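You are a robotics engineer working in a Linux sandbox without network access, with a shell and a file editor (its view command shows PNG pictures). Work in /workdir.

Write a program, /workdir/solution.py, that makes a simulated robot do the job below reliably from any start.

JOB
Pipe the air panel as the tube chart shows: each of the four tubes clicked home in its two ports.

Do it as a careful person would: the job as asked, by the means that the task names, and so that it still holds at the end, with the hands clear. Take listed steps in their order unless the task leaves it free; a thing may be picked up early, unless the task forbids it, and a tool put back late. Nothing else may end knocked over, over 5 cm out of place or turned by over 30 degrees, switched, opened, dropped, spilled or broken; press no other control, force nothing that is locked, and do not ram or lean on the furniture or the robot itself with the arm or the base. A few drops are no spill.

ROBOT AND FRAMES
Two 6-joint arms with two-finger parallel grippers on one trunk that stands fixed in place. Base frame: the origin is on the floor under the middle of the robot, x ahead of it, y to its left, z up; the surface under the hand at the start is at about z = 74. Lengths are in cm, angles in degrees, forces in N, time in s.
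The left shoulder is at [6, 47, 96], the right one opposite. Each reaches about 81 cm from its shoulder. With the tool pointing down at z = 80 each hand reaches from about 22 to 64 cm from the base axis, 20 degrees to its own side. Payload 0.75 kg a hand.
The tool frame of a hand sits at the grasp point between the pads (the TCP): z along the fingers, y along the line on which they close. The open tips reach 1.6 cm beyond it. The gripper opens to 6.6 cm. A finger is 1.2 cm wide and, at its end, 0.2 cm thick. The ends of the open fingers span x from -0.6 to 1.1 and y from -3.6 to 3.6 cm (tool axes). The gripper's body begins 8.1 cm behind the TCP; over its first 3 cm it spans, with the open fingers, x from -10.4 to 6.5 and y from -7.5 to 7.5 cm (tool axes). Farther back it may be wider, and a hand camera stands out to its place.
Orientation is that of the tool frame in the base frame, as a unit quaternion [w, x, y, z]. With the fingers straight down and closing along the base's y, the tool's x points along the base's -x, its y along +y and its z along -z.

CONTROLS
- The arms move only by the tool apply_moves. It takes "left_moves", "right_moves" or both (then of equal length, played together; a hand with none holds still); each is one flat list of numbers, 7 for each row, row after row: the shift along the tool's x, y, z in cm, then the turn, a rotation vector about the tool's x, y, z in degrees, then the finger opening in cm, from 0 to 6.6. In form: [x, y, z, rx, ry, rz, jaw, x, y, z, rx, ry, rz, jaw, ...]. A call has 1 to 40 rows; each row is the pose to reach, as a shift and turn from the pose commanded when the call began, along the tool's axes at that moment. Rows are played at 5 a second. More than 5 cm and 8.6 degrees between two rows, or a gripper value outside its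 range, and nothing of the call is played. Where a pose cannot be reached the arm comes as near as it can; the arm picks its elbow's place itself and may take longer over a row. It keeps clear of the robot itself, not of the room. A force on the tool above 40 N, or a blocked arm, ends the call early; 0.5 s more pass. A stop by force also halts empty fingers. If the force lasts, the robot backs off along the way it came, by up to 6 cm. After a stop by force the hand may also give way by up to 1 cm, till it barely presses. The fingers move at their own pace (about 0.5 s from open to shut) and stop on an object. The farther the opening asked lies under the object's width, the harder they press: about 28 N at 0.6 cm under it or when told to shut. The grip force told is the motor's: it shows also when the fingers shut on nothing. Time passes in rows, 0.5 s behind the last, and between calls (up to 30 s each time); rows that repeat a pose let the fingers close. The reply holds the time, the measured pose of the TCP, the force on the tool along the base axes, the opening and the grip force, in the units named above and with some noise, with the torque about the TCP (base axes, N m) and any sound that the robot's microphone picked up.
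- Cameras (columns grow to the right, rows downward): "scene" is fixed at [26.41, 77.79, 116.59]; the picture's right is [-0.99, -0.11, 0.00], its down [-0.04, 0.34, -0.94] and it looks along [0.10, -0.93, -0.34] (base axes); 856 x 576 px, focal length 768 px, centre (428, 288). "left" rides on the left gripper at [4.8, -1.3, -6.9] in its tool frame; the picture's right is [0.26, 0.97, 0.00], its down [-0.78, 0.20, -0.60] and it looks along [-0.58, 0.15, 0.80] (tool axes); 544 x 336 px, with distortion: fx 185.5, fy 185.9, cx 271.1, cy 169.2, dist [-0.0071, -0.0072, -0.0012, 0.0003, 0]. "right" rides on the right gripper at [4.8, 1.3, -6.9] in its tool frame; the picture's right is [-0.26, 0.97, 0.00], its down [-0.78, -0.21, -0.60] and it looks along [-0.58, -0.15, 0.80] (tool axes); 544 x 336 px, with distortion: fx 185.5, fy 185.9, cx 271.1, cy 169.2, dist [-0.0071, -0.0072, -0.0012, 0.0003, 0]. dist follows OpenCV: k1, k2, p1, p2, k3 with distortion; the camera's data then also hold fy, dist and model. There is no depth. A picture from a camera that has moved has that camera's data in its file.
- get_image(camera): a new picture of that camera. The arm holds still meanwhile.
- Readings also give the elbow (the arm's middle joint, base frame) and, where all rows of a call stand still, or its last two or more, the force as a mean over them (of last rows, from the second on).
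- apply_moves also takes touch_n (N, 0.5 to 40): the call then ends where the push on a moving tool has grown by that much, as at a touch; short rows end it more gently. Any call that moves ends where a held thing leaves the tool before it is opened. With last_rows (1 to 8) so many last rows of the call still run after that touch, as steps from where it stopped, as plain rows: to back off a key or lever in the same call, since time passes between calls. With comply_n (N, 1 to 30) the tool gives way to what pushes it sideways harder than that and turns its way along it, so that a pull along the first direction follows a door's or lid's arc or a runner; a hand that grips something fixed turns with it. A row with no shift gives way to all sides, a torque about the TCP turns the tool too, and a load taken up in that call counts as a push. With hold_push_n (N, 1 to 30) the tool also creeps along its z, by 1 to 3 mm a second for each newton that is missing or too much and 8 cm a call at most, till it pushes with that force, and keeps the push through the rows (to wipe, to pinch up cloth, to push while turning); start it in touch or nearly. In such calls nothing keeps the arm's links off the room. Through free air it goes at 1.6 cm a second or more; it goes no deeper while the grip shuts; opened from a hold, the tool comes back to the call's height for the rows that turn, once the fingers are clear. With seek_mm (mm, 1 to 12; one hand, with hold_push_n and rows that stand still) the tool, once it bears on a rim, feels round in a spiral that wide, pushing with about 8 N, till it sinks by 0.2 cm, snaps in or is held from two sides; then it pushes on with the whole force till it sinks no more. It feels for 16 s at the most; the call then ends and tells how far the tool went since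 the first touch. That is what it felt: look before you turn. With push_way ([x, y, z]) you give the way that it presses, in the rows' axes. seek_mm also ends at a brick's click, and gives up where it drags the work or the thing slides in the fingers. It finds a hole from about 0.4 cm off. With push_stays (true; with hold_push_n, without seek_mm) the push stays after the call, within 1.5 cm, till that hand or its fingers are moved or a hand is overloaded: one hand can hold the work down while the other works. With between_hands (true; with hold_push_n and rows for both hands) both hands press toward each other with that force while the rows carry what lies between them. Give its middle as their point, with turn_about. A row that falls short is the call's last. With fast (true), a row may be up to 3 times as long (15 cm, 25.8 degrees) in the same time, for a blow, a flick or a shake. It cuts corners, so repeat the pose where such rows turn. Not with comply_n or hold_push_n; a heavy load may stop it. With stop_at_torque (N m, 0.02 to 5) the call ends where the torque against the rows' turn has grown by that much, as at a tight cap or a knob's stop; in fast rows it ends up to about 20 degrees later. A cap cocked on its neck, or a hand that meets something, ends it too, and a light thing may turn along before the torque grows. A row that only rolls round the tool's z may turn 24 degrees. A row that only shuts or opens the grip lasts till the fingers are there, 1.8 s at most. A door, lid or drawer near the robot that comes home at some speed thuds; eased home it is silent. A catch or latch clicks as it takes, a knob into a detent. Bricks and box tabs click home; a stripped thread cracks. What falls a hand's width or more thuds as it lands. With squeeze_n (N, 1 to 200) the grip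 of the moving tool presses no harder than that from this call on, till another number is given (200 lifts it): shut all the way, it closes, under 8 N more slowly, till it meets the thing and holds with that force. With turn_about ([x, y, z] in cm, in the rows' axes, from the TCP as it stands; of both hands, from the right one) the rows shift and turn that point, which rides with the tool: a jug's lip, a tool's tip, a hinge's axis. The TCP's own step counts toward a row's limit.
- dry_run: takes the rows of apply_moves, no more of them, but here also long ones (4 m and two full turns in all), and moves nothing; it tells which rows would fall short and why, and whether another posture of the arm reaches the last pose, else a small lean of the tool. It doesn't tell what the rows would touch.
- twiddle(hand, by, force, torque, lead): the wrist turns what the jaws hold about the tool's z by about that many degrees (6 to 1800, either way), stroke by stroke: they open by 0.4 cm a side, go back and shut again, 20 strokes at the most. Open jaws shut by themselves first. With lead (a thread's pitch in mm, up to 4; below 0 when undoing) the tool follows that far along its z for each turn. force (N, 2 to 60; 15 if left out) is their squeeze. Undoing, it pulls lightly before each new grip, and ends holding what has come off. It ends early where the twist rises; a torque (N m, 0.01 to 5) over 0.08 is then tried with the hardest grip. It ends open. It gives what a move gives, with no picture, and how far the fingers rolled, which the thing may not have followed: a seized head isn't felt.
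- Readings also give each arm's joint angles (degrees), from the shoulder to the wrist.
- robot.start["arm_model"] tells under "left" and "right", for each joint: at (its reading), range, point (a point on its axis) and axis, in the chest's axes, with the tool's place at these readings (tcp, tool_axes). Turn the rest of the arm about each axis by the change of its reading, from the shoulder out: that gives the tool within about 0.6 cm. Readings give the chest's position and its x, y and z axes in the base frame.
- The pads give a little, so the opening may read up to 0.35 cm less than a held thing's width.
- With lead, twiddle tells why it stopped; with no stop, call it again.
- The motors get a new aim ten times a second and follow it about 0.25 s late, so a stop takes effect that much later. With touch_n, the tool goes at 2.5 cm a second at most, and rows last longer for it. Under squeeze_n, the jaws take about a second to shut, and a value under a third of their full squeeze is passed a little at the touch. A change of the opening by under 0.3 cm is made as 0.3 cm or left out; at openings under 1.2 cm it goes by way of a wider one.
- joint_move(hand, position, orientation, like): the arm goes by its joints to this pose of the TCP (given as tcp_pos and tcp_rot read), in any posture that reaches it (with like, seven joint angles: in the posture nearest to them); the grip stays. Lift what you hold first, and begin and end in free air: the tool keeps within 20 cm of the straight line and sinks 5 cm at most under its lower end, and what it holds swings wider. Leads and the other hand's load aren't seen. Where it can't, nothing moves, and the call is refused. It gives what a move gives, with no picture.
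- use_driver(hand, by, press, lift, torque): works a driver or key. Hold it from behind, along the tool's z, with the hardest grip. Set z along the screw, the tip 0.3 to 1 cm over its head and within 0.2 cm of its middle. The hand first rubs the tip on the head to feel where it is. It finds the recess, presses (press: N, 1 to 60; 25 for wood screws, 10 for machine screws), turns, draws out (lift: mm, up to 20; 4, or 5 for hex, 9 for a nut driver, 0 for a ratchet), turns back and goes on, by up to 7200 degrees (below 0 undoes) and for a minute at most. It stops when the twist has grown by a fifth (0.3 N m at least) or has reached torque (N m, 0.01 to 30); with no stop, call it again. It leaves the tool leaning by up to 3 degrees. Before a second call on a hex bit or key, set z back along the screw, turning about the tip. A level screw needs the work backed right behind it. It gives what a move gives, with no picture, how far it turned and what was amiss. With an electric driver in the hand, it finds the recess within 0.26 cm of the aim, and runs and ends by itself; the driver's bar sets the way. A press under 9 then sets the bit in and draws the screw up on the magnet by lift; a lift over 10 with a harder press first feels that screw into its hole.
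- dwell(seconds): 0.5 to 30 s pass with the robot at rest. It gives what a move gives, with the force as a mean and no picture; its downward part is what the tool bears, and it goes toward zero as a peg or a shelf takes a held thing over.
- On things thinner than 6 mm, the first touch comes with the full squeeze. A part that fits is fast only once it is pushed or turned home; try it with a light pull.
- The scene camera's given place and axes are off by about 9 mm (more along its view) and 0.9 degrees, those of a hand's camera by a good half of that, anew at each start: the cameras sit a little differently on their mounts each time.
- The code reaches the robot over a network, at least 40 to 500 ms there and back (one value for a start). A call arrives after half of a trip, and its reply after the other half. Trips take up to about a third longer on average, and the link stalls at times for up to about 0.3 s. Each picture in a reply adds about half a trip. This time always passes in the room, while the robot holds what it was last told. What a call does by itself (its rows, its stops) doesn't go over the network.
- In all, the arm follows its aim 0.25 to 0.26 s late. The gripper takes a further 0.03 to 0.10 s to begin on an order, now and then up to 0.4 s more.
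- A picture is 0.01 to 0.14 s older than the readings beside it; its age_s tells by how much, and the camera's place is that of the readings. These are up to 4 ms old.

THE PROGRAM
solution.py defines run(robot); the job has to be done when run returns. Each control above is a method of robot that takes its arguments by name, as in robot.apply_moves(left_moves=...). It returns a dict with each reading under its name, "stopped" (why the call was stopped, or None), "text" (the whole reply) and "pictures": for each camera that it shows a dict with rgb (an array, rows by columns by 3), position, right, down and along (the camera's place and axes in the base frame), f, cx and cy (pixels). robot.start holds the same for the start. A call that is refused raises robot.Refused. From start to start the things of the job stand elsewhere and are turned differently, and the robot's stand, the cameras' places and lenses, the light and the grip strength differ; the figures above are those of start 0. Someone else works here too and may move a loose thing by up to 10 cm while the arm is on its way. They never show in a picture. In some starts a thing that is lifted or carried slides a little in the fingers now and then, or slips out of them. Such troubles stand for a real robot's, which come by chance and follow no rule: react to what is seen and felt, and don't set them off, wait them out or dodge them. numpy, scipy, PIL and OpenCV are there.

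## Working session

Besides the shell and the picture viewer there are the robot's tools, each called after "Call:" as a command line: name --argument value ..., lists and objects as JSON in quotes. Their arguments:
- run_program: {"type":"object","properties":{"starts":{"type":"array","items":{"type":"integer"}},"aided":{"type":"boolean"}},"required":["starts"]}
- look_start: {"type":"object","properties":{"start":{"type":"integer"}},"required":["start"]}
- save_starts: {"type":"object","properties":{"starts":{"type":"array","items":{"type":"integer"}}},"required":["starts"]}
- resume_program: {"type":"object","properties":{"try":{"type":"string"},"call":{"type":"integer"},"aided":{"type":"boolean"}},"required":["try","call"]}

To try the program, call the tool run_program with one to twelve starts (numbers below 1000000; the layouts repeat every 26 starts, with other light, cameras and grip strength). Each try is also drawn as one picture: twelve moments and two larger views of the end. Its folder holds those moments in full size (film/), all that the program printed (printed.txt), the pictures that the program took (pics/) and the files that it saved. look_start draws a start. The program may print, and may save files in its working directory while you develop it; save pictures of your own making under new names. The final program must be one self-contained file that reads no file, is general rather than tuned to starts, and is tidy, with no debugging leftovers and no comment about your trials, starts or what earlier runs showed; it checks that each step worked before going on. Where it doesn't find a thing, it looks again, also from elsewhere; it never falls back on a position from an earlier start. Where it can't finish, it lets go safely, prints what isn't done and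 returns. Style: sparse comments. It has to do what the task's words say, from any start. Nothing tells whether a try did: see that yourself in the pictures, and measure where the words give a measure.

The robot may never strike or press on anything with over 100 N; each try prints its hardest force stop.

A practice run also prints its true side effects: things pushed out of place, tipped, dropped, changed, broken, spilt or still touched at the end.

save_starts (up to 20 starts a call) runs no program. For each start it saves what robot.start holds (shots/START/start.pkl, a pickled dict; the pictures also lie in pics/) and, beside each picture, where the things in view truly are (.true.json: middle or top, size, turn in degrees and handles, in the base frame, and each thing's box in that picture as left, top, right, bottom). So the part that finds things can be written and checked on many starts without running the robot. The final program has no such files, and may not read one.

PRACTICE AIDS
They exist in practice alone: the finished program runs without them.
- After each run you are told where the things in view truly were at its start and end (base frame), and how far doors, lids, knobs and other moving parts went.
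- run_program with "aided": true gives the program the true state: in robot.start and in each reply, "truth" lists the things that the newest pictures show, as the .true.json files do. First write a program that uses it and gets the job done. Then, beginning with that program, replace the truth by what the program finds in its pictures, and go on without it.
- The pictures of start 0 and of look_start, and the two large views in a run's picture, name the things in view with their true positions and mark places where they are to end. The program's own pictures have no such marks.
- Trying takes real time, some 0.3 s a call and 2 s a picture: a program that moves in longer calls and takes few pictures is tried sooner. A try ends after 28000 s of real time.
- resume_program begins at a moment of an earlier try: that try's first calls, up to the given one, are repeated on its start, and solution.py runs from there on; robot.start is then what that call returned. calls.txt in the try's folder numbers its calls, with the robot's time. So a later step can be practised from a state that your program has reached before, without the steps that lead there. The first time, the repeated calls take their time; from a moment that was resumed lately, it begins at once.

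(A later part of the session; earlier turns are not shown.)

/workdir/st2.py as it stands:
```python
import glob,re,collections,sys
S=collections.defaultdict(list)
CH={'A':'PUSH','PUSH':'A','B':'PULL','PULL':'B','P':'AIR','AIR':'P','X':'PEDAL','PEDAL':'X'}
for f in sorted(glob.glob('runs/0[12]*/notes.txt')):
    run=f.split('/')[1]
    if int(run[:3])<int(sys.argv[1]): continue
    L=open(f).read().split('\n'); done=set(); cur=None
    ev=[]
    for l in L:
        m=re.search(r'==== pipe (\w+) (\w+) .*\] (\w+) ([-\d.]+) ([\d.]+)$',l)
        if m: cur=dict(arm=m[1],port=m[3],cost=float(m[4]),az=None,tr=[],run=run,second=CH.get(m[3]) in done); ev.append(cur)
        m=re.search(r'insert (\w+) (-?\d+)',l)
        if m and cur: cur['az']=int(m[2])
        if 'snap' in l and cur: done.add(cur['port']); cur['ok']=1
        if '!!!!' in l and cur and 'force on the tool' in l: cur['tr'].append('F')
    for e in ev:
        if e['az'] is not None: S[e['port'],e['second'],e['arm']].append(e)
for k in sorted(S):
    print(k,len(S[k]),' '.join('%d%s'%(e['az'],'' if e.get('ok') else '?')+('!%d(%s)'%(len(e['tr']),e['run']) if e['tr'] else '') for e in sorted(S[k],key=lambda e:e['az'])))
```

Call:
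run_program --starts '[145,104,105,109,113,114,118,121,123,124,125,127]' --aided true

```text
start 145: the program ran to its end; ended at 789 s after 442 calls; force stops 0; side effects: none; picture: runs/029_start145/film.png
truly, at the start (base frame, cm): blue air tube middle [35.1, 4.3, 74.4]; blue tube plug middle [35.5, 20.7, 74.7], turned 6.0 degrees; blue tube plug middle [34.6, -12.1, 74.7], turned 6.0 degrees; yellow air tube middle [29.4, 19.3, 74.4]; yellow tube plug middle [32.2, 35.4, 74.7], turned -3.0 degrees; yellow tube plug middle [25.9, 3.2, 74.7], turned -4.0 degrees; red air tube middle [38.5, 15.4, 74.4]; red tube plug middle [37.1, 31.7, 74.7], turned 11.0 degrees; red tube plug middle [39.9, -0.9, 74.7], turned 9.0 degrees; green air tube middle [30.6, 7.7, 74.5]; green tube plug middle [29.2, 24.1, 74.8], turned 94.0 degrees; green tube plug middle [31.1, -8.7, 74.7], turned 10.0 degrees; stepped seal middle [38.5, -34.5, 74.5], turned -90.0 degrees; cylinder barrel middle [50.0, -34.5, 78.8], turned -90.0 degrees; magnet ring middle [28.5, -34.5, 74.4], turned -90.0 degrees; tube chart middle [72.6, 12.4, 87.3], turned -85.0 degrees
truly, at the end (base frame, cm): blue air tube middle [51.7, 19.1, 88.1]; blue tube plug middle [55.7, 26.0, 80.2], turned -172.0 degrees; blue tube plug middle [47.3, 12.0, 80.2], turned -15.0 degrees; yellow air tube middle [46.7, 21.3, 88.8]; yellow tube plug middle [47.3, 26.0, 80.2], turned -11.0 degrees; yellow tube plug middle [47.3, 16.5, 80.2], turned -158.0 degrees; red air tube middle [51.7, 7.3, 88.8]; red tube plug middle [47.3, 7.5, 80.2], turned 159.0 degrees; red tube plug middle [55.7, 7.0, 80.2], turned 81.0 degrees; green air tube middle [51.8, -1.7, 88.6]; green tube plug middle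 [47.3, 3.0, 80.2], turned 162.0 degrees; green tube plug middle [55.7, -6.0, 80.2], turned -60.0 degrees; magnet ring middle [28.5, -34.5, 74.4], turned -90.0 degrees; stepped seal middle [38.5, -34.5, 74.5], turned -90.0 degrees; cylinder barrel middle [50.0, -34.5, 78.8], turned -90.0 degrees
All four tubes are clicked home.

start 104: the program ran to its end; ended at 710 s after 408 calls; force stops 0; side effects: none; picture: runs/029_start104/film.png
truly, at the start (base frame, cm): blue air tube middle [34.2, -13.1, 74.4]; blue tube plug middle [33.2, 3.3, 74.7], turned 11.0 degrees; blue tube plug middle [35.0, -29.5, 74.7], turned 11.0 degrees; yellow air tube middle [29.2, 4.8, 74.6]; yellow tube plug middle [33.4, 20.7, 74.7], turned -7.0 degrees; yellow tube plug middle [24.8, -11.0, 74.8], turned 78.0 degrees; red air tube middle [38.2, -6.0, 74.4]; red tube plug middle [38.3, 10.4, 74.7], turned 5.0 degrees; red tube plug middle [38.1, -22.4, 74.7], turned 3.0 degrees; green air tube middle [26.5, -5.5, 74.4]; green tube plug middle [27.1, 10.9, 74.7], turned 57.0 degrees; green tube plug middle [25.3, -21.8, 74.7], turned 6.0 degrees; magnet ring middle [28.5, -44.5, 74.4], turned -90.0 degrees; stepped seal middle [38.5, -44.5, 74.5], turned -90.0 degrees; cylinder barrel middle [50.0, -44.5, 78.8], turned -90.0 degrees; tube chart middle [72.1, 4.6, 87.3], turned -92.0 degrees
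truly, at the end (base frame, cm): blue air tube middle [51.9, 9.1, 88.1]; blue tube plug middle [55.7, 16.0, 80.2], turned 175.0 degrees; blue tube plug middle [47.3, 2.0, 80.2], turned 22.0 degrees; yellow air tube middle [47.3, 11.1, 88.7]; yellow tube plug middle [47.3, 16.0, 80.2], turned -151.0 degrees; yellow tube plug middle [47.3, 6.5, 80.2], turned -44.0 degrees; red air tube middle [51.6, -2.7, 88.8]; red tube plug middle [47.3, -2.5, 80.2], turned -158.0 degrees; red tube plug middle [55.7, -3.0, 80.2], turned 6.0 degrees; green air tube middle [51.8, -11.7, 88.6]; green tube plug middle [47.3, -7.0, 80.2], turned -160.0 degrees; green tube plug middle [55.7, -16.0, 80.2], turned -19.0 degrees; magnet ring middle [28.5, -44.5, 74.4], turned -90.0 degrees; stepped seal middle [38.5, -44.5, 74.5], turned -90.0 degrees; cylinder barrel middle [50.0, -44.5, 78.8], turned -90.0 degrees; service box middle [40.5, 47.5, 75.8], turned -90.0 degrees
All four tubes are clicked home.

start 105: the program ran to its end; ended at 1292 s after 629 calls; force stops 0; side effects: none; picture: runs/029_start105/film.png
truly, at the start (base frame, cm): blue air tube middle [33.6, 8.8, 74.4]; blue tube plug middle [33.6, 25.2, 74.7], turned 6.0 degrees; blue tube plug middle [33.6, -7.6, 74.7], turned 4.0 degrees; yellow air tube middle [35.0, -1.2, 74.7]; yellow tube plug middle [31.6, 14.9, 74.8], turned 98.0 degrees; yellow tube plug middle [37.6, -17.3, 74.7], turned 152.0 degrees; red air tube middle [40.1, 15.6, 74.4]; red tube plug middle [40.8, 32.0, 74.7], turned 3.0 degrees; red tube plug middle [39.4, -0.8, 74.7], turned 1.0 degrees; green air tube middle [29.5, 1.8, 74.4]; green tube plug middle [28.2, 18.1, 74.7], turned 56.0 degrees; green tube plug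 middle [30.2, -14.6, 74.7], turned 14.0 degrees; service box middle [40.5, 57.5, 75.8], turned -90.0 degrees; stepped seal middle [38.5, -34.5, 74.5], turned -90.0 degrees; magnet ring middle [28.5, -34.5, 74.4], turned -90.0 degrees; cylinder barrel middle [50.0, -34.5, 78.8], turned -90.0 degrees
truly, at the end (base frame, cm): blue air tube middle [51.8, 19.1, 88.2]; blue tube plug middle [55.7, 26.0, 80.2], turned 129.0 degrees; blue tube plug middle [47.3, 12.0, 80.2], turned 30.0 degrees; yellow air tube middle [46.5, 22.0, 88.7]; yellow tube plug middle [47.3, 26.0, 80.2], turned -112.0 degrees; yellow tube plug middle [47.3, 16.5, 80.2], turned 152.0 degrees; red air tube middle [51.8, 7.4, 88.8]; red tube plug middle [47.3, 7.5, 80.2], turned -170.0 degrees; red tube plug middle [55.7, 7.0, 80.2], turned 47.0 degrees; green air tube middle [51.7, -1.5, 88.6]; green tube plug middle [47.3, 3.0, 80.2], turned -158.0 degrees; green tube plug middle [55.7, -6.0, 80.2], turned -6.0 degrees; magnet ring middle [28.5, -34.5, 74.4], turned -90.0 degrees; stepped seal middle [38.5, -34.5, 74.5], turned -90.0 degrees; cylinder barrel middle [50.0, -34.5, 78.8], turned -90.0 degrees
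yellow tube: the stem did not go in
All four tubes are clicked home.

start 109: the program ran to its end; ended at 1040 s after 532 calls; force stops 0; side effects: none; picture: runs/029_start109/film.png
truly, at the start (base frame, cm): blue air tube middle [32.3, 0.9, 74.4]; blue tube plug middle [31.4, 17.3, 74.7], turned -180.0 degrees; blue tube plug middle [33.2, -15.5, 74.7], turned 2.0 degrees; yellow air tube middle [29.5, 14.5, 75.1]; yellow tube plug middle [33.5, 30.0, 74.8], turned 174.0 degrees; yellow tube plug middle [21.3, 0.6, 74.7], turned -36.0 degrees; red air tube middle [38.9, 0.3, 74.4]; red tube plug middle [39.4, 16.7, 74.7], turned 4.0 degrees; red tube plug middle [38.3, -16.1, 74.7], turned 2.0 degrees; green air tube middle [28.9, 10.3, 74.4]; green tube plug middle [28.6, 26.7, 74.7], turned 53.0 degrees; green tube plug middle [28.6, -6.1, 74.7], turned 11.0 degrees; service box middle [40.5, 57.5, 75.8], turned -90.0 degrees; magnet ring middle [28.5, -34.5, 74.4], turned -90.0 degrees
truly, at the end (base frame, cm): blue air tube middle [51.8, 19.1, 88.1]; blue tube plug middle [55.7, 26.0, 80.2], turned 159.0 degrees; blue tube plug middle [47.3, 12.0, 80.2], turned 30.0 degrees; yellow air tube middle [49.2, 21.8, 88.2]; yellow tube plug middle [47.3, 26.0, 80.2], turned -131.0 degrees; yellow tube plug middle [47.3, 16.5, 80.2], turned -43.0 degrees; red air tube middle [51.7, 7.2, 88.8]; red tube plug middle [47.3, 7.5, 80.2], turned -155.0 degrees; red tube plug middle [55.7, 7.0, 80.2], turned -15.0 degrees; green air tube middle [51.7, -1.7, 88.6]; green tube plug middle [47.3, 3.0, 80.2], turned -158.0 degrees; green tube plug middle [55.7, -6.0, 80.2], turned -1.0 degrees; magnet ring middle [28.5, -34.5, 74.4],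 turned -90.0 degrees; stepped seal middle [38.5, -34.5, 74.5], turned -90.0 degrees; cylinder barrel middle [50.0, -34.5, 78.8], turned -90.0 degrees
yellow tube: something is in the way of the fingers
yellow tube: the plug has slid in the fingers
All four tubes are clicked home.

start 113: the program ran to its end; ended at 979 s after 431 calls; force stops 0; side effects: none; picture: runs/029_start113/film.png
truly, at the start (base frame, cm): blue air tube middle [33.8, -16.7, 74.4]; blue tube plug middle [34.9, -0.3, 74.7], turned 4.0 degrees; blue tube plug middle [32.7, -33.0, 74.7], turned 4.0 degrees; yellow air tube middle [31.0, 0.7, 74.4]; yellow tube plug middle [29.4, 17.1, 74.7], turned 12.0 degrees; yellow tube plug middle [32.0, -15.6, 74.7], turned 12.0 degrees; red air tube middle [38.9, -0.6, 74.4]; red tube plug middle [37.6, 15.8, 74.7], turned 10.0 degrees; red tube plug middle [40.1, -16.9, 74.7], turned 8.0 degrees; green air tube middle [27.7, -14.4, 74.4]; green tube plug middle [28.0, 2.0, 74.7], turned 52.0 degrees; green tube plug middle [26.9, -30.8, 74.7], turned 9.0 degrees; service box middle [40.5, 42.5, 75.8], turned -90.0 degrees; tube chart middle [73.7, -13.5, 87.3], turned -93.0 degrees; magnet ring middle [28.5, -49.5, 74.4], turned -90.0 degrees
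truly, at the end (base frame, cm): blue air tube middle [51.9, 4.1, 88.1]; blue tube plug middle [55.7, 11.0, 80.2], turned 170.0 degrees; blue tube plug middle [47.3, -3.0, 80.2], turned 30.0 degrees; yellow air tube middle [47.2, 6.5, 88.7]; yellow tube plug middle [47.3, 1.5, 80.2], turned -156.0 degrees; yellow tube plug middle [47.3, 11.0, 80.2], turned 39.0 degrees; red air tube middle [51.6, -7.5, 88.8]; red tube plug middle [47.3, -7.5, 80.2], turned 154.0 degrees; red tube plug middle [55.7, -8.0, 80.2], turned 101.0 degrees; green air tube middle [51.5, -15.8, 88.6]; green tube plug middle [55.7, -21.0, 80.2], turned -133.0 degrees; green tube plug middle [47.3, -12.0, 80.2], turned 75.0 degrees; magnet ring middle [28.5, -49.5, 74.4], turned -90.0 degrees; service box middle [40.5, 42.5, 75.8], turned -90.0 degrees; stepped seal middle [38.5, -49.5, 74.5], turned -90.0 degrees; cylinder barrel middle [50.0, -49.5, 78.8], turned -90.0 degrees
All four tubes are clicked home.

start 114: the program ran to its end; ended at 768 s after 415 calls; force stops 0; side effects: none; picture: runs/029_start114/film.png
truly, at the start (base frame, cm): blue air tube middle [33.6, -19.0, 74.4]; blue tube plug middle [33.9, -2.6, 74.7], turned 6.0 degrees; blue tube plug middle [33.1, -35.4, 74.7], turned 7.0 degrees; yellow air tube middle [24.0, -14.5, 74.4]; yellow tube plug middle [24.4, 1.9, 74.7], turned 5.0 degrees; yellow tube plug middle [22.9, -30.9, 74.7], turned 5.0 degrees; red air tube middle [39.6, -12.0, 74.4]; red tube plug middle [39.4, 4.5, 74.7], turned 7.0 degrees; red tube plug middle [39.8, -28.4, 74.7], turned 4.0 degrees; green air tube middle [30.4, -3.8, 74.4]; green tube plug middle [32.2, 12.5, 74.7], turned 46.0 degrees; green tube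 plug middle [28.0, -20.1, 74.7], turned 3.0 degrees; service box middle [40.5, 37.5, 75.8], turned -90.0 degrees; tube chart middle [72.7, -5.6, 87.3], turned -93.0 degrees; cylinder barrel middle [50.0, -54.5, 78.8], turned -90.0 degrees; stepped seal middle [38.5, -54.5, 74.5], turned -90.0 degrees
truly, at the end (base frame, cm): blue air tube middle [51.8, -0.9, 88.1]; blue tube plug middle [55.7, 6.0, 80.2], turned 178.0 degrees; blue tube plug middle [47.3, -8.0, 80.2], turned 21.0 degrees; yellow air tube middle [47.4, 1.1, 88.7]; yellow tube plug middle [47.3, -3.5, 80.2], turned -47.0 degrees; yellow tube plug middle [47.3, 6.0, 80.2], turned 21.0 degrees; red air tube middle [51.7, -12.6, 88.7]; red tube plug middle [47.3, -12.5, 80.2], turned -157.0 degrees; red tube plug middle [55.7, -13.0, 80.2], turned -3.0 degrees; green air tube middle [51.7, -21.6, 88.6]; green tube plug middle [47.3, -17.0, 80.2], turned -157.0 degrees; green tube plug middle [55.7, -26.0, 80.2], turned -1.0 degrees; service box middle [40.5, 37.5, 75.8], turned -90.0 degrees; magnet ring middle [28.5, -54.5, 74.4], turned -90.0 degrees; stepped seal middle [38.5, -54.5, 74.5], turned -90.0 degrees; cylinder barrel middle [50.0, -54.5, 78.8], turned -90.0 degrees
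All four tubes are clicked home.

start 118: the program ran to its end; ended at 881 s after 519 calls; force stops 0; side effects: none; picture: runs/029_start118/film.png
truly, at the start (base frame, cm): blue air tube middle [33.2, -2.2, 74.4]; blue tube plug middle [30.4, 14.0, 74.7], turned 17.0 degrees; blue tube plug middle [35.8, -18.3, 74.7], turned 17.0 degrees; yellow air tube middle [23.3, -20.5, 74.4]; yellow tube plug middle [23.1, -4.1, 74.7], turned -15.0 degrees; yellow tube plug middle [23.2, -37.0, 74.8], turned -179.0 degrees; red air tube middle [37.5, -3.7, 74.4]; red tube plug middle [35.5, 12.6, 74.7], turned 13.0 degrees; red tube plug middle [39.5, -19.9, 74.7], turned 11.0 degrees; green air tube middle [27.6, -15.1, 74.4]; green tube plug middle [27.4, 1.3, 74.8], turned 175.0 degrees; green tube plug middle [30.1, -31.2, 74.8], turned 17.0 degrees; stepped seal middle [38.5, -54.5, 74.5], turned -90.0 degrees; magnet ring middle [28.5, -54.5, 74.4], turned -90.0 degrees; cylinder barrel middle [50.0, -54.5, 78.8], turned -90.0 degrees; service box middle [40.5, 37.5, 75.8], turned -90.0 degrees
truly, at the end (base frame, cm): blue air tube middle [51.9, -1.0, 88.1]; blue tube plug middle [55.7, 6.0, 80.2], turned -170.0 degrees; blue tube plug middle [47.3, -8.0, 80.2], turned -20.0 degrees; yellow air tube middle [46.1, 1.6, 88.5]; yellow tube plug middle [47.3, -3.5, 80.2], turned 159.0 degrees; yellow tube plug middle [47.3, 6.0, 80.2], turned 73.0 degrees; red air tube middle [51.7, -12.6, 88.8]; red tube plug middle [47.3, -12.5, 80.2], turned 149.0 degrees; red tube plug middle [55.7, -13.0, 80.2], turned 111.0 degrees; green air tube middle [51.5, -21.5, 88.5]; green tube plug middle [55.7, -26.0, 80.2], turned -3.0 degrees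; green tube plug middle [47.3, -17.0, 80.2], turned -22.0 degrees; service box middle [40.5, 37.5, 75.8], turned -90.0 degrees; magnet ring middle [28.5, -54.5, 74.4], turned -90.0 degrees; stepped seal middle [38.5, -54.5, 74.5], turned -90.0 degrees; cylinder barrel middle [50.0, -54.5, 78.8], turned -90.0 degrees
blue tube: the plug has slid in the fingers
yellow tube: the plug has slid in the fingers
All four tubes are clicked home.

start 121: the program ran to its end; ended at 973 s after 504 calls; force stops 0; side effects: none; picture: runs/029_start121/film.png
truly, at the start (base frame, cm): blue air tube middle [36.6, 9.5, 74.7]; blue tube plug middle [41.5, 25.1, 74.7], turned 152.0 degrees; blue tube plug middle [32.7, -6.4, 74.7], turned -11.0 degrees; yellow air tube middle [29.3, -4.9, 74.4]; yellow tube plug middle [24.5, 10.8, 74.7], turned 92.0 degrees; yellow tube plug middle [33.7, -20.7, 74.7], turned 26.0 degrees; red air tube middle [37.9, 3.3, 74.4]; red tube plug middle [36.0, 19.6, 74.7], turned 22.0 degrees; red tube plug middle [39.1, -13.0, 74.7], turned 27.0 degrees; green air tube middle [27.4, -5.0, 74.7]; green tube plug middle [28.4, 11.4, 74.8], turned 87.0 degrees; green tube plug middle [26.0, -21.3, 74.7], turned 12.0 degrees; tube chart middle [71.5, 0.0, 87.3], turned -88.0 degrees; service box middle [40.5, 52.5, 75.8], turned -90.0 degrees; magnet ring middle [28.5, -39.5, 74.4], turned -90.0 degrees
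truly, at the end (base frame, cm): blue air tube middle [51.8, 14.1, 88.2]; blue tube plug middle [55.7, 21.0, 80.2], turned 128.0 degrees; blue tube plug middle [47.3, 7.0, 80.2], turned 24.0 degrees; yellow air tube middle [47.1, 16.5, 88.7]; yellow tube plug middle [47.3, 21.0, 80.2], turned -63.0 degrees; yellow tube plug middle [47.3, 11.5, 80.2], turned 26.0 degrees; red air tube middle [51.7, 2.4, 88.7]; red tube plug middle [47.3, 2.5, 80.2], turned -160.0 degrees; red tube plug middle [55.7, 2.0, 80.2], turned 8.0 degrees; green air tube middle [51.6, -6.8, 88.6]; green tube plug middle [47.3, -2.0, 80.2], turned -155.0 degrees; green tube plug middle [55.7, -11.0, 80.2], turned -21.0 degrees; magnet ring middle [28.5, -39.5, 74.4], turned -90.0 degrees; stepped seal middle [38.5, -39.5, 74.5], turned -90.0 degrees; cylinder barrel middle [50.0, -39.5, 78.8], turned -90.0 degrees
green tube: the plug has slid in the fingers
All four tubes are clicked home.

start 123: the program ran to its end; ended at 842 s after 481 calls; force stops 0; side effects: none; picture: runs/029_start123/film.png
truly, at the start (base frame, cm): blue air tube middle [35.2, 10.2, 74.7]; blue tube plug middle [31.9, 26.3, 74.8], turned -175.0 degrees; blue tube plug middle [39.5, -5.6, 74.7], turned 18.0 degrees; yellow air tube middle [32.8, 10.3, 74.4]; yellow tube plug middle [37.0, 26.0, 74.7], turned -4.0 degrees; yellow tube plug middle [26.2, -4.6, 74.7], turned -36.0 degrees; red air tube middle [35.8, -0.7, 74.4]; red tube plug middle [37.0, 15.7, 74.7], turned 41.0 degrees; red tube plug middle [34.8, -17.0, 74.7], turned 0.0 degrees; green air tube middle [30.9, -8.7, 74.7]; green tube plug middle [25.5, 6.8, 74.8], turned 110.0 degrees; green tube plug middle [34.3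, -24.7, 74.7], turned -143.0 degrees; magnet ring middle [28.5, -39.5, 74.4], turned -90.0 degrees; stepped seal middle [38.5, -39.5, 74.5], turned -90.0 degrees; cylinder barrel middle [50.0, -39.5, 78.8], turned -90.0 degrees; service box middle [40.5, 52.5, 75.8], turned -90.0 degrees
truly, at the end (base frame, cm): blue air tube middle [51.2, 14.5, 88.0]; blue tube plug middle [55.7, 21.0, 80.2], turned -45.0 degrees; blue tube plug middle [47.3, 7.0, 80.2], turned 23.0 degrees; yellow air tube middle [47.9, 16.3, 88.6]; yellow tube plug middle [47.3, 11.5, 80.2], turned 149.0 degrees; yellow tube plug middle [47.3, 21.0, 80.2], turned 43.0 degrees; red air tube middle [51.7, 2.2, 88.8]; red tube plug middle [47.3, 2.5, 80.2], turned 114.0 degrees; red tube plug middle [55.7, 2.0, 80.2], turned 90.0 degrees; green air tube middle [51.6, -6.7, 88.6]; green tube plug middle [47.3, -2.0, 80.2], turned -152.0 degrees; green tube plug middle [55.7, -11.0, 80.2], turned -39.0 degrees; magnet ring middle [28.5, -39.5, 74.4], turned -90.0 degrees; stepped seal middle [38.5, -39.5, 74.5], turned -90.0 degrees; cylinder barrel middle [50.0, -39.5, 78.8], turned -90.0 degrees
All four tubes are clicked home.

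start 124: the program ran to its end; ended at 918 s after 424 calls; force stops 0; side effects: none; picture: runs/029_start124/film.png
truly, at the start (base frame, cm): blue air tube middle [38.1, 8.1, 74.8]; blue tube plug middle [35.2, 24.2, 74.8], turned 104.0 degrees; blue tube plug middle [39.3, -8.2, 74.7], turned -1.0 degrees; yellow air tube middle [37.4, 20.2, 74.6]; yellow tube plug middle [43.5, 35.4, 74.7], turned 7.0 degrees; yellow tube plug middle [30.2, 5.6, 74.7], turned 146.0 degrees; red air tube middle [43.4, 6.9, 74.4]; red tube plug middle [44.0, 23.3, 74.7], turned 3.0 degrees; red tube plug middle [42.7, -9.5, 74.7], turned 1.0 degrees; green air tube middle [37.4, 17.7, 74.4]; green tube plug middle [37.1, 34.1, 74.7], turned 169.0 degrees; green tube plug middle [36.9, 1.3, 74.7], turned 153.0 degrees; magnet ring middle [33.5, -34.5, 74.4], turned -90.0 degrees; stepped seal middle [43.5, -34.5, 74.5], turned -90.0 degrees; cylinder barrel middle [55.0, -34.5, 78.8], turned -90.0 degrees; tube chart middle [76.3, 14.0, 87.3], turned -87.0 degrees
truly, at the end (base frame, cm): blue air tube middle [56.5, 19.1, 88.1]; blue tube plug middle [60.7, 26.0, 80.2], turned -109.0 degrees; blue tube plug middle [52.3, 12.0, 80.2], turned -20.0 degrees; yellow air tube middle [52.7, 21.0, 88.8]; yellow tube plug middle [52.3, 26.0, 80.2], turned 124.0 degrees; yellow tube plug middle [52.3, 16.5, 80.2], turned -21.0 degrees; red air tube middle [56.9, 7.1, 88.7]; red tube plug middle [60.7, 7.0, 80.2], turned 170.0 degrees; red tube plug middle [52.3, 7.5, 80.2], turned -10.0 degrees; green air tube middle [56.9, -1.4, 88.6]; green tube plug middle [52.3, 3.0, 80.2], turned 159.0 degrees; green tube plug middle [60.7, -6.0, 80.2], turned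 20.0 degrees; magnet ring middle [33.5, -34.5, 74.4], turned -90.0 degrees; stepped seal middle [43.5, -34.5, 74.5], turned -90.0 degrees; cylinder barrel middle [55.0, -34.5, 78.8], turned -90.0 degrees
All four tubes are clicked home.

start 125: the program ran to its end; ended at 1404 s after 688 calls; force stops 0; side effects: none; picture: runs/029_start125/film.png
truly, at the start (base frame, cm): blue air tube middle [34.3, -4.6, 74.4]; blue tube plug middle [35.3, 11.8, 74.7], turned 40.0 degrees; blue tube plug middle [33.1, -20.9, 74.7], turned 6.0 degrees; yellow air tube middle [27.9, 0.6, 74.4]; yellow tube plug middle [30.3, 16.9, 74.7], turned -2.0 degrees; yellow tube plug middle [24.9, -15.5, 74.7], turned -2.0 degrees; red air tube middle [35.6, -12.6, 74.4]; red tube plug middle [36.6, 3.8, 74.7], turned 4.0 degrees; red tube plug middle [34.4, -28.9, 74.7], turned 3.0 degrees; green air tube middle [37.1, -17.2, 74.8]; green tube plug middle [31.5, -1.8, 74.8], turned -171.0 degrees; green tube plug middle [42.4, -32.8, 74.7], turned 19.0 degrees; cylinder barrel middle [50.0, -49.5, 78.8], turned -90.0 degrees; stepped seal middle [38.5, -49.5, 74.5], turned -90.0 degrees; magnet ring middle [28.5, -49.5, 74.4], turned -90.0 degrees; tube chart middle [72.9, -10.0, 87.3], turned -86.0 degrees
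truly, at the end (base frame, cm): blue air tube middle [51.9, 4.1, 88.1]; blue tube plug middle [55.7, 11.0, 80.2], turned 180.0 degrees; blue tube plug middle [47.3, -3.0, 80.2], turned 25.0 degrees; yellow air tube middle [47.3, 6.1, 88.7]; yellow tube plug middle [47.3, 11.0, 80.2], turned -150.0 degrees; yellow tube plug middle [47.3, 1.5, 80.2], turned -44.0 degrees; red air tube middle [56.2, -7.8, 83.8]; red tube plug middle [55.7, -8.0, 80.2], turned 126.0 degrees; red tube plug middle [47.3, -7.5, 80.2], turned 75.0 degrees; green air tube middle [52.1, -16.2, 88.6]; green tube plug middle [47.3, -12.0, 80.2], turned -176.0 degrees; green tube plug middle [55.7, -21.0, 80.2], turned 58.0 degrees; magnet ring middle [28.5, -49.5, 74.4], turned -90.0 degrees; service box middle [40.5, 42.5, 75.8], turned -90.0 degrees; stepped seal middle [38.5, -49.5, 74.5], turned -90.0 degrees; cylinder barrel middle [50.0, -49.5, 78.8], turned -90.0 degrees
red tube: the stem did not go in
red tube: the plug has slid in the fingers
All four tubes are clicked home.

start 127: the program ran to its end; ended at 934 s after 515 calls; force stops 0; side effects: none; picture: runs/029_start127/film.png
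truly, at the start (base frame, cm): blue air tube middle [33.8, 3.5, 74.4]; blue tube plug middle [34.3, 19.9, 74.7], turned 6.0 degrees; blue tube plug middle [33.2, -12.9, 74.7], turned 6.0 degrees; yellow air tube middle [26.2, 4.4, 74.4]; yellow tube plug middle [28.8, 20.6, 74.7], turned -3.0 degrees; yellow tube plug middle [23.0, -11.7, 74.7], turned -3.0 degrees; red air tube middle [37.7, 8.6, 74.4]; red tube plug middle [37.8, 25.0, 74.7], turned 5.0 degrees; red tube plug middle [37.5, -7.8, 74.7], turned 3.0 degrees; green air tube middle [34.9, -7.3, 74.4]; green tube plug middle [36.4, 9.1, 74.7], turned 30.0 degrees; green tube plug middle [32.9, -23.6, 74.7], turned 5.0 degrees; service box middle [40.5, 47.5, 75.8], turned -90.0 degrees
truly, at the end (base frame, cm): blue air tube middle [50.2, 9.7, 87.8]; blue tube plug middle [47.3, 2.0, 80.2], turned 150.0 degrees; blue tube plug middle [55.7, 16.0, 80.2], turned 147.0 degrees; yellow air tube middle [47.3, 11.1, 88.7]; yellow tube plug middle [47.3, 16.0, 80.2], turned -153.0 degrees; yellow tube plug middle [47.3, 6.5, 80.2], turned -44.0 degrees; red air tube middle [51.6, -2.6, 88.8]; red tube plug middle [47.3, -2.5, 80.2], turned -178.0 degrees; red tube plug middle [55.7, -3.0, 80.2], turned 75.0 degrees; green air tube middle [51.8, -11.6, 88.6]; green tube plug middle [47.3, -7.0, 80.2], turned -158.0 degrees; green tube plug middle [55.7, -16.0, 80.2], turned -4.0 degrees; magnet ring middle [28.5, -44.5, 74.4], turned -90.0 degrees; stepped seal middle [38.5, -44.5, 74.5], turned -90.0 degrees; cylinder barrel middle [50.0, -44.5, 78.8], turned -90.0 degrees; service box middle [40.5, 47.5, 75.8], turned -90.0 degrees
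blue tube: the plug has slid in the fingers
blue tube: the plug has slid in the fingers
All four tubes are clicked home.
```

```bash
cd /workdir; grep '!!!!' runs/029*/notes.txt | cut -c1-170; python3 st2.py 29; ls runs/029_start125/film; grep -E '====|!!!!|insert|lay' runs/029_start125/notes.txt | cut -c1-150
```

```text
runs/029_start105/notes.txt:548 p135 1140s !!!! trouble the stem did not go in
runs/029_start109/notes.txt:411 p109 823s !!!! trouble something is in the way of the fingers
runs/029_start109/notes.txt:441 p118 864s !!!! trouble the plug has slid in the fingers
runs/029_start118/notes.txt:285 p75 498s !!!! trouble the plug has slid in the fingers
runs/029_start118/notes.txt:380 p101 644s !!!! trouble the plug has slid in the fingers
runs/029_start121/notes.txt:216 p56 422s !!!! trouble the plug has slid in the fingers
runs/029_start125/notes.txt:177 p47 372s !!!! trouble the stem did not go in
runs/029_start125/notes.txt:217 p59 436s !!!! trouble the plug has slid in the fingers
runs/029_start127/notes.txt:138 p37 265s !!!! trouble the plug has slid in the fingers
runs/029_start127/notes.txt:338 p90 625s !!!! trouble the plug has slid in the fingers
('A', False, 'left') 9 -30 -25 -20 -10 5 20 25 30 30
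('A', False, 'right') 3 20 25 75
('AIR', True, 'left') 13 -65? -60 -60 -60 -55 -55 -50 -50 -10 -5 -5 -5 -5
('B', False, 'left') 4 -20 -15 20 25
('B', False, 'right') 8 -20 20 20 25 25 25 30 75
('P', False, 'left') 5 -15 -15 25 30 30
('P', False, 'right') 8 -20 20 20 25 25 25? 25 30
('PEDAL', False, 'left') 9 -55 -50 30 30 30 40 40 40 45
('PEDAL', False, 'right') 1 35
('PEDAL', True, 'left') 2 -20 30
('PULL', True, 'right') 12 10 45 55 55 55 60 65 65 65 70 70 70
('PUSH', True, 'left') 1 -70
('PUSH', True, 'right') 13 60 65 65? 65? 65 70 70 70 70 70 70 70 70
('X', False, 'right') 3 -20? -20 30
('X', True, 'left') 7 -15 -15 -15 25? 25 25 25
('X', True, 'right') 4 20 25 25 25
00_0s.png
01_110s.png
02_234s.png
03_403s.png
04_511s.png
05_659s.png
06_864s.png
07_961s.png
08_1067s.png
09_1194s.png
10_1306s.png
11_1404s.png
  1 p0   0s ==== pipe right green [31.51 -3.16 74.76] 52 [0.00 0.00 -1.00] None 6.30 0
 16 p4  37s lay [40.01 9.14 76.16] [0.00 1.00 -0.01]
 31 p8  60s ==== pipe right red [34.02 -28.29 74.76] 52 [0.00 0.00 -1.00] A 2.67 0
 43 p11  88s insert A 75
 82 p22 165s ==== pipe right red [39.20 6.15 75.11] 76 [0.32 0.27 -0.91] PUSH 4.35 0
 94 p25 188s insert PUSH 65
177 p47 372s !!!! trouble the stem did not go in
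177 p47 372s lay [30.14 -17.55 76.57] [-0.81 -0.56 -0.15]
201 p54 403s ==== pipe right red [33.32 0.15 74.76] 76 [-0.14 0.22 -0.97] PUSH 7.15 0
213 p57 427s insert PUSH 65
217 p59 436s !!!! trouble the plug has slid in the fingers
217 p59 436s lay [27.90 -11.28 77.21] [-0.95 -0.17 -0.27]
241 p66 471s ==== pipe right red [33.28 -0.46 74.92] 68 [0.14 0.09 -0.99] PUSH 6.32 0
254 p69 496s insert PUSH 60
301 p80 599s ==== pipe right blue [32.73 -20.67 74.76] 68 [0.00 0.00 -1.00] P 2.64 0
313 p83 628s insert P 25
360 p96 722s ==== pipe left blue [36.01 12.55 75.22] 60 [0.39 -0.04 -0.92] AIR 3.60 0
372 p99 743s insert AIR -5
415 p110 823s ==== pipe left yellow [29.72 15.54 74.76] 52 [0.00 0.00 -1.00] PEDAL 2.04 0
427 p113 853s insert PEDAL 30
468 p124 930s ==== pipe right yellow [38.04 -6.78 75.49] 76 [0.40 0.17 -0.90] X 3.81 0
480 p127 952s insert X 25
571 p146 1155s ==== pipe right green [40.51 10.16 74.76] 60 [0.26 0.01 -0.97] B 4.17 0
584 p149 1184s insert B 25
628 p160 1275s ==== pipe right green [46.26 -29.94 75.37] 60 [0.33 0.17 -0.93] PULL 1.43 0
640 p163 1298s insert PULL 55
```

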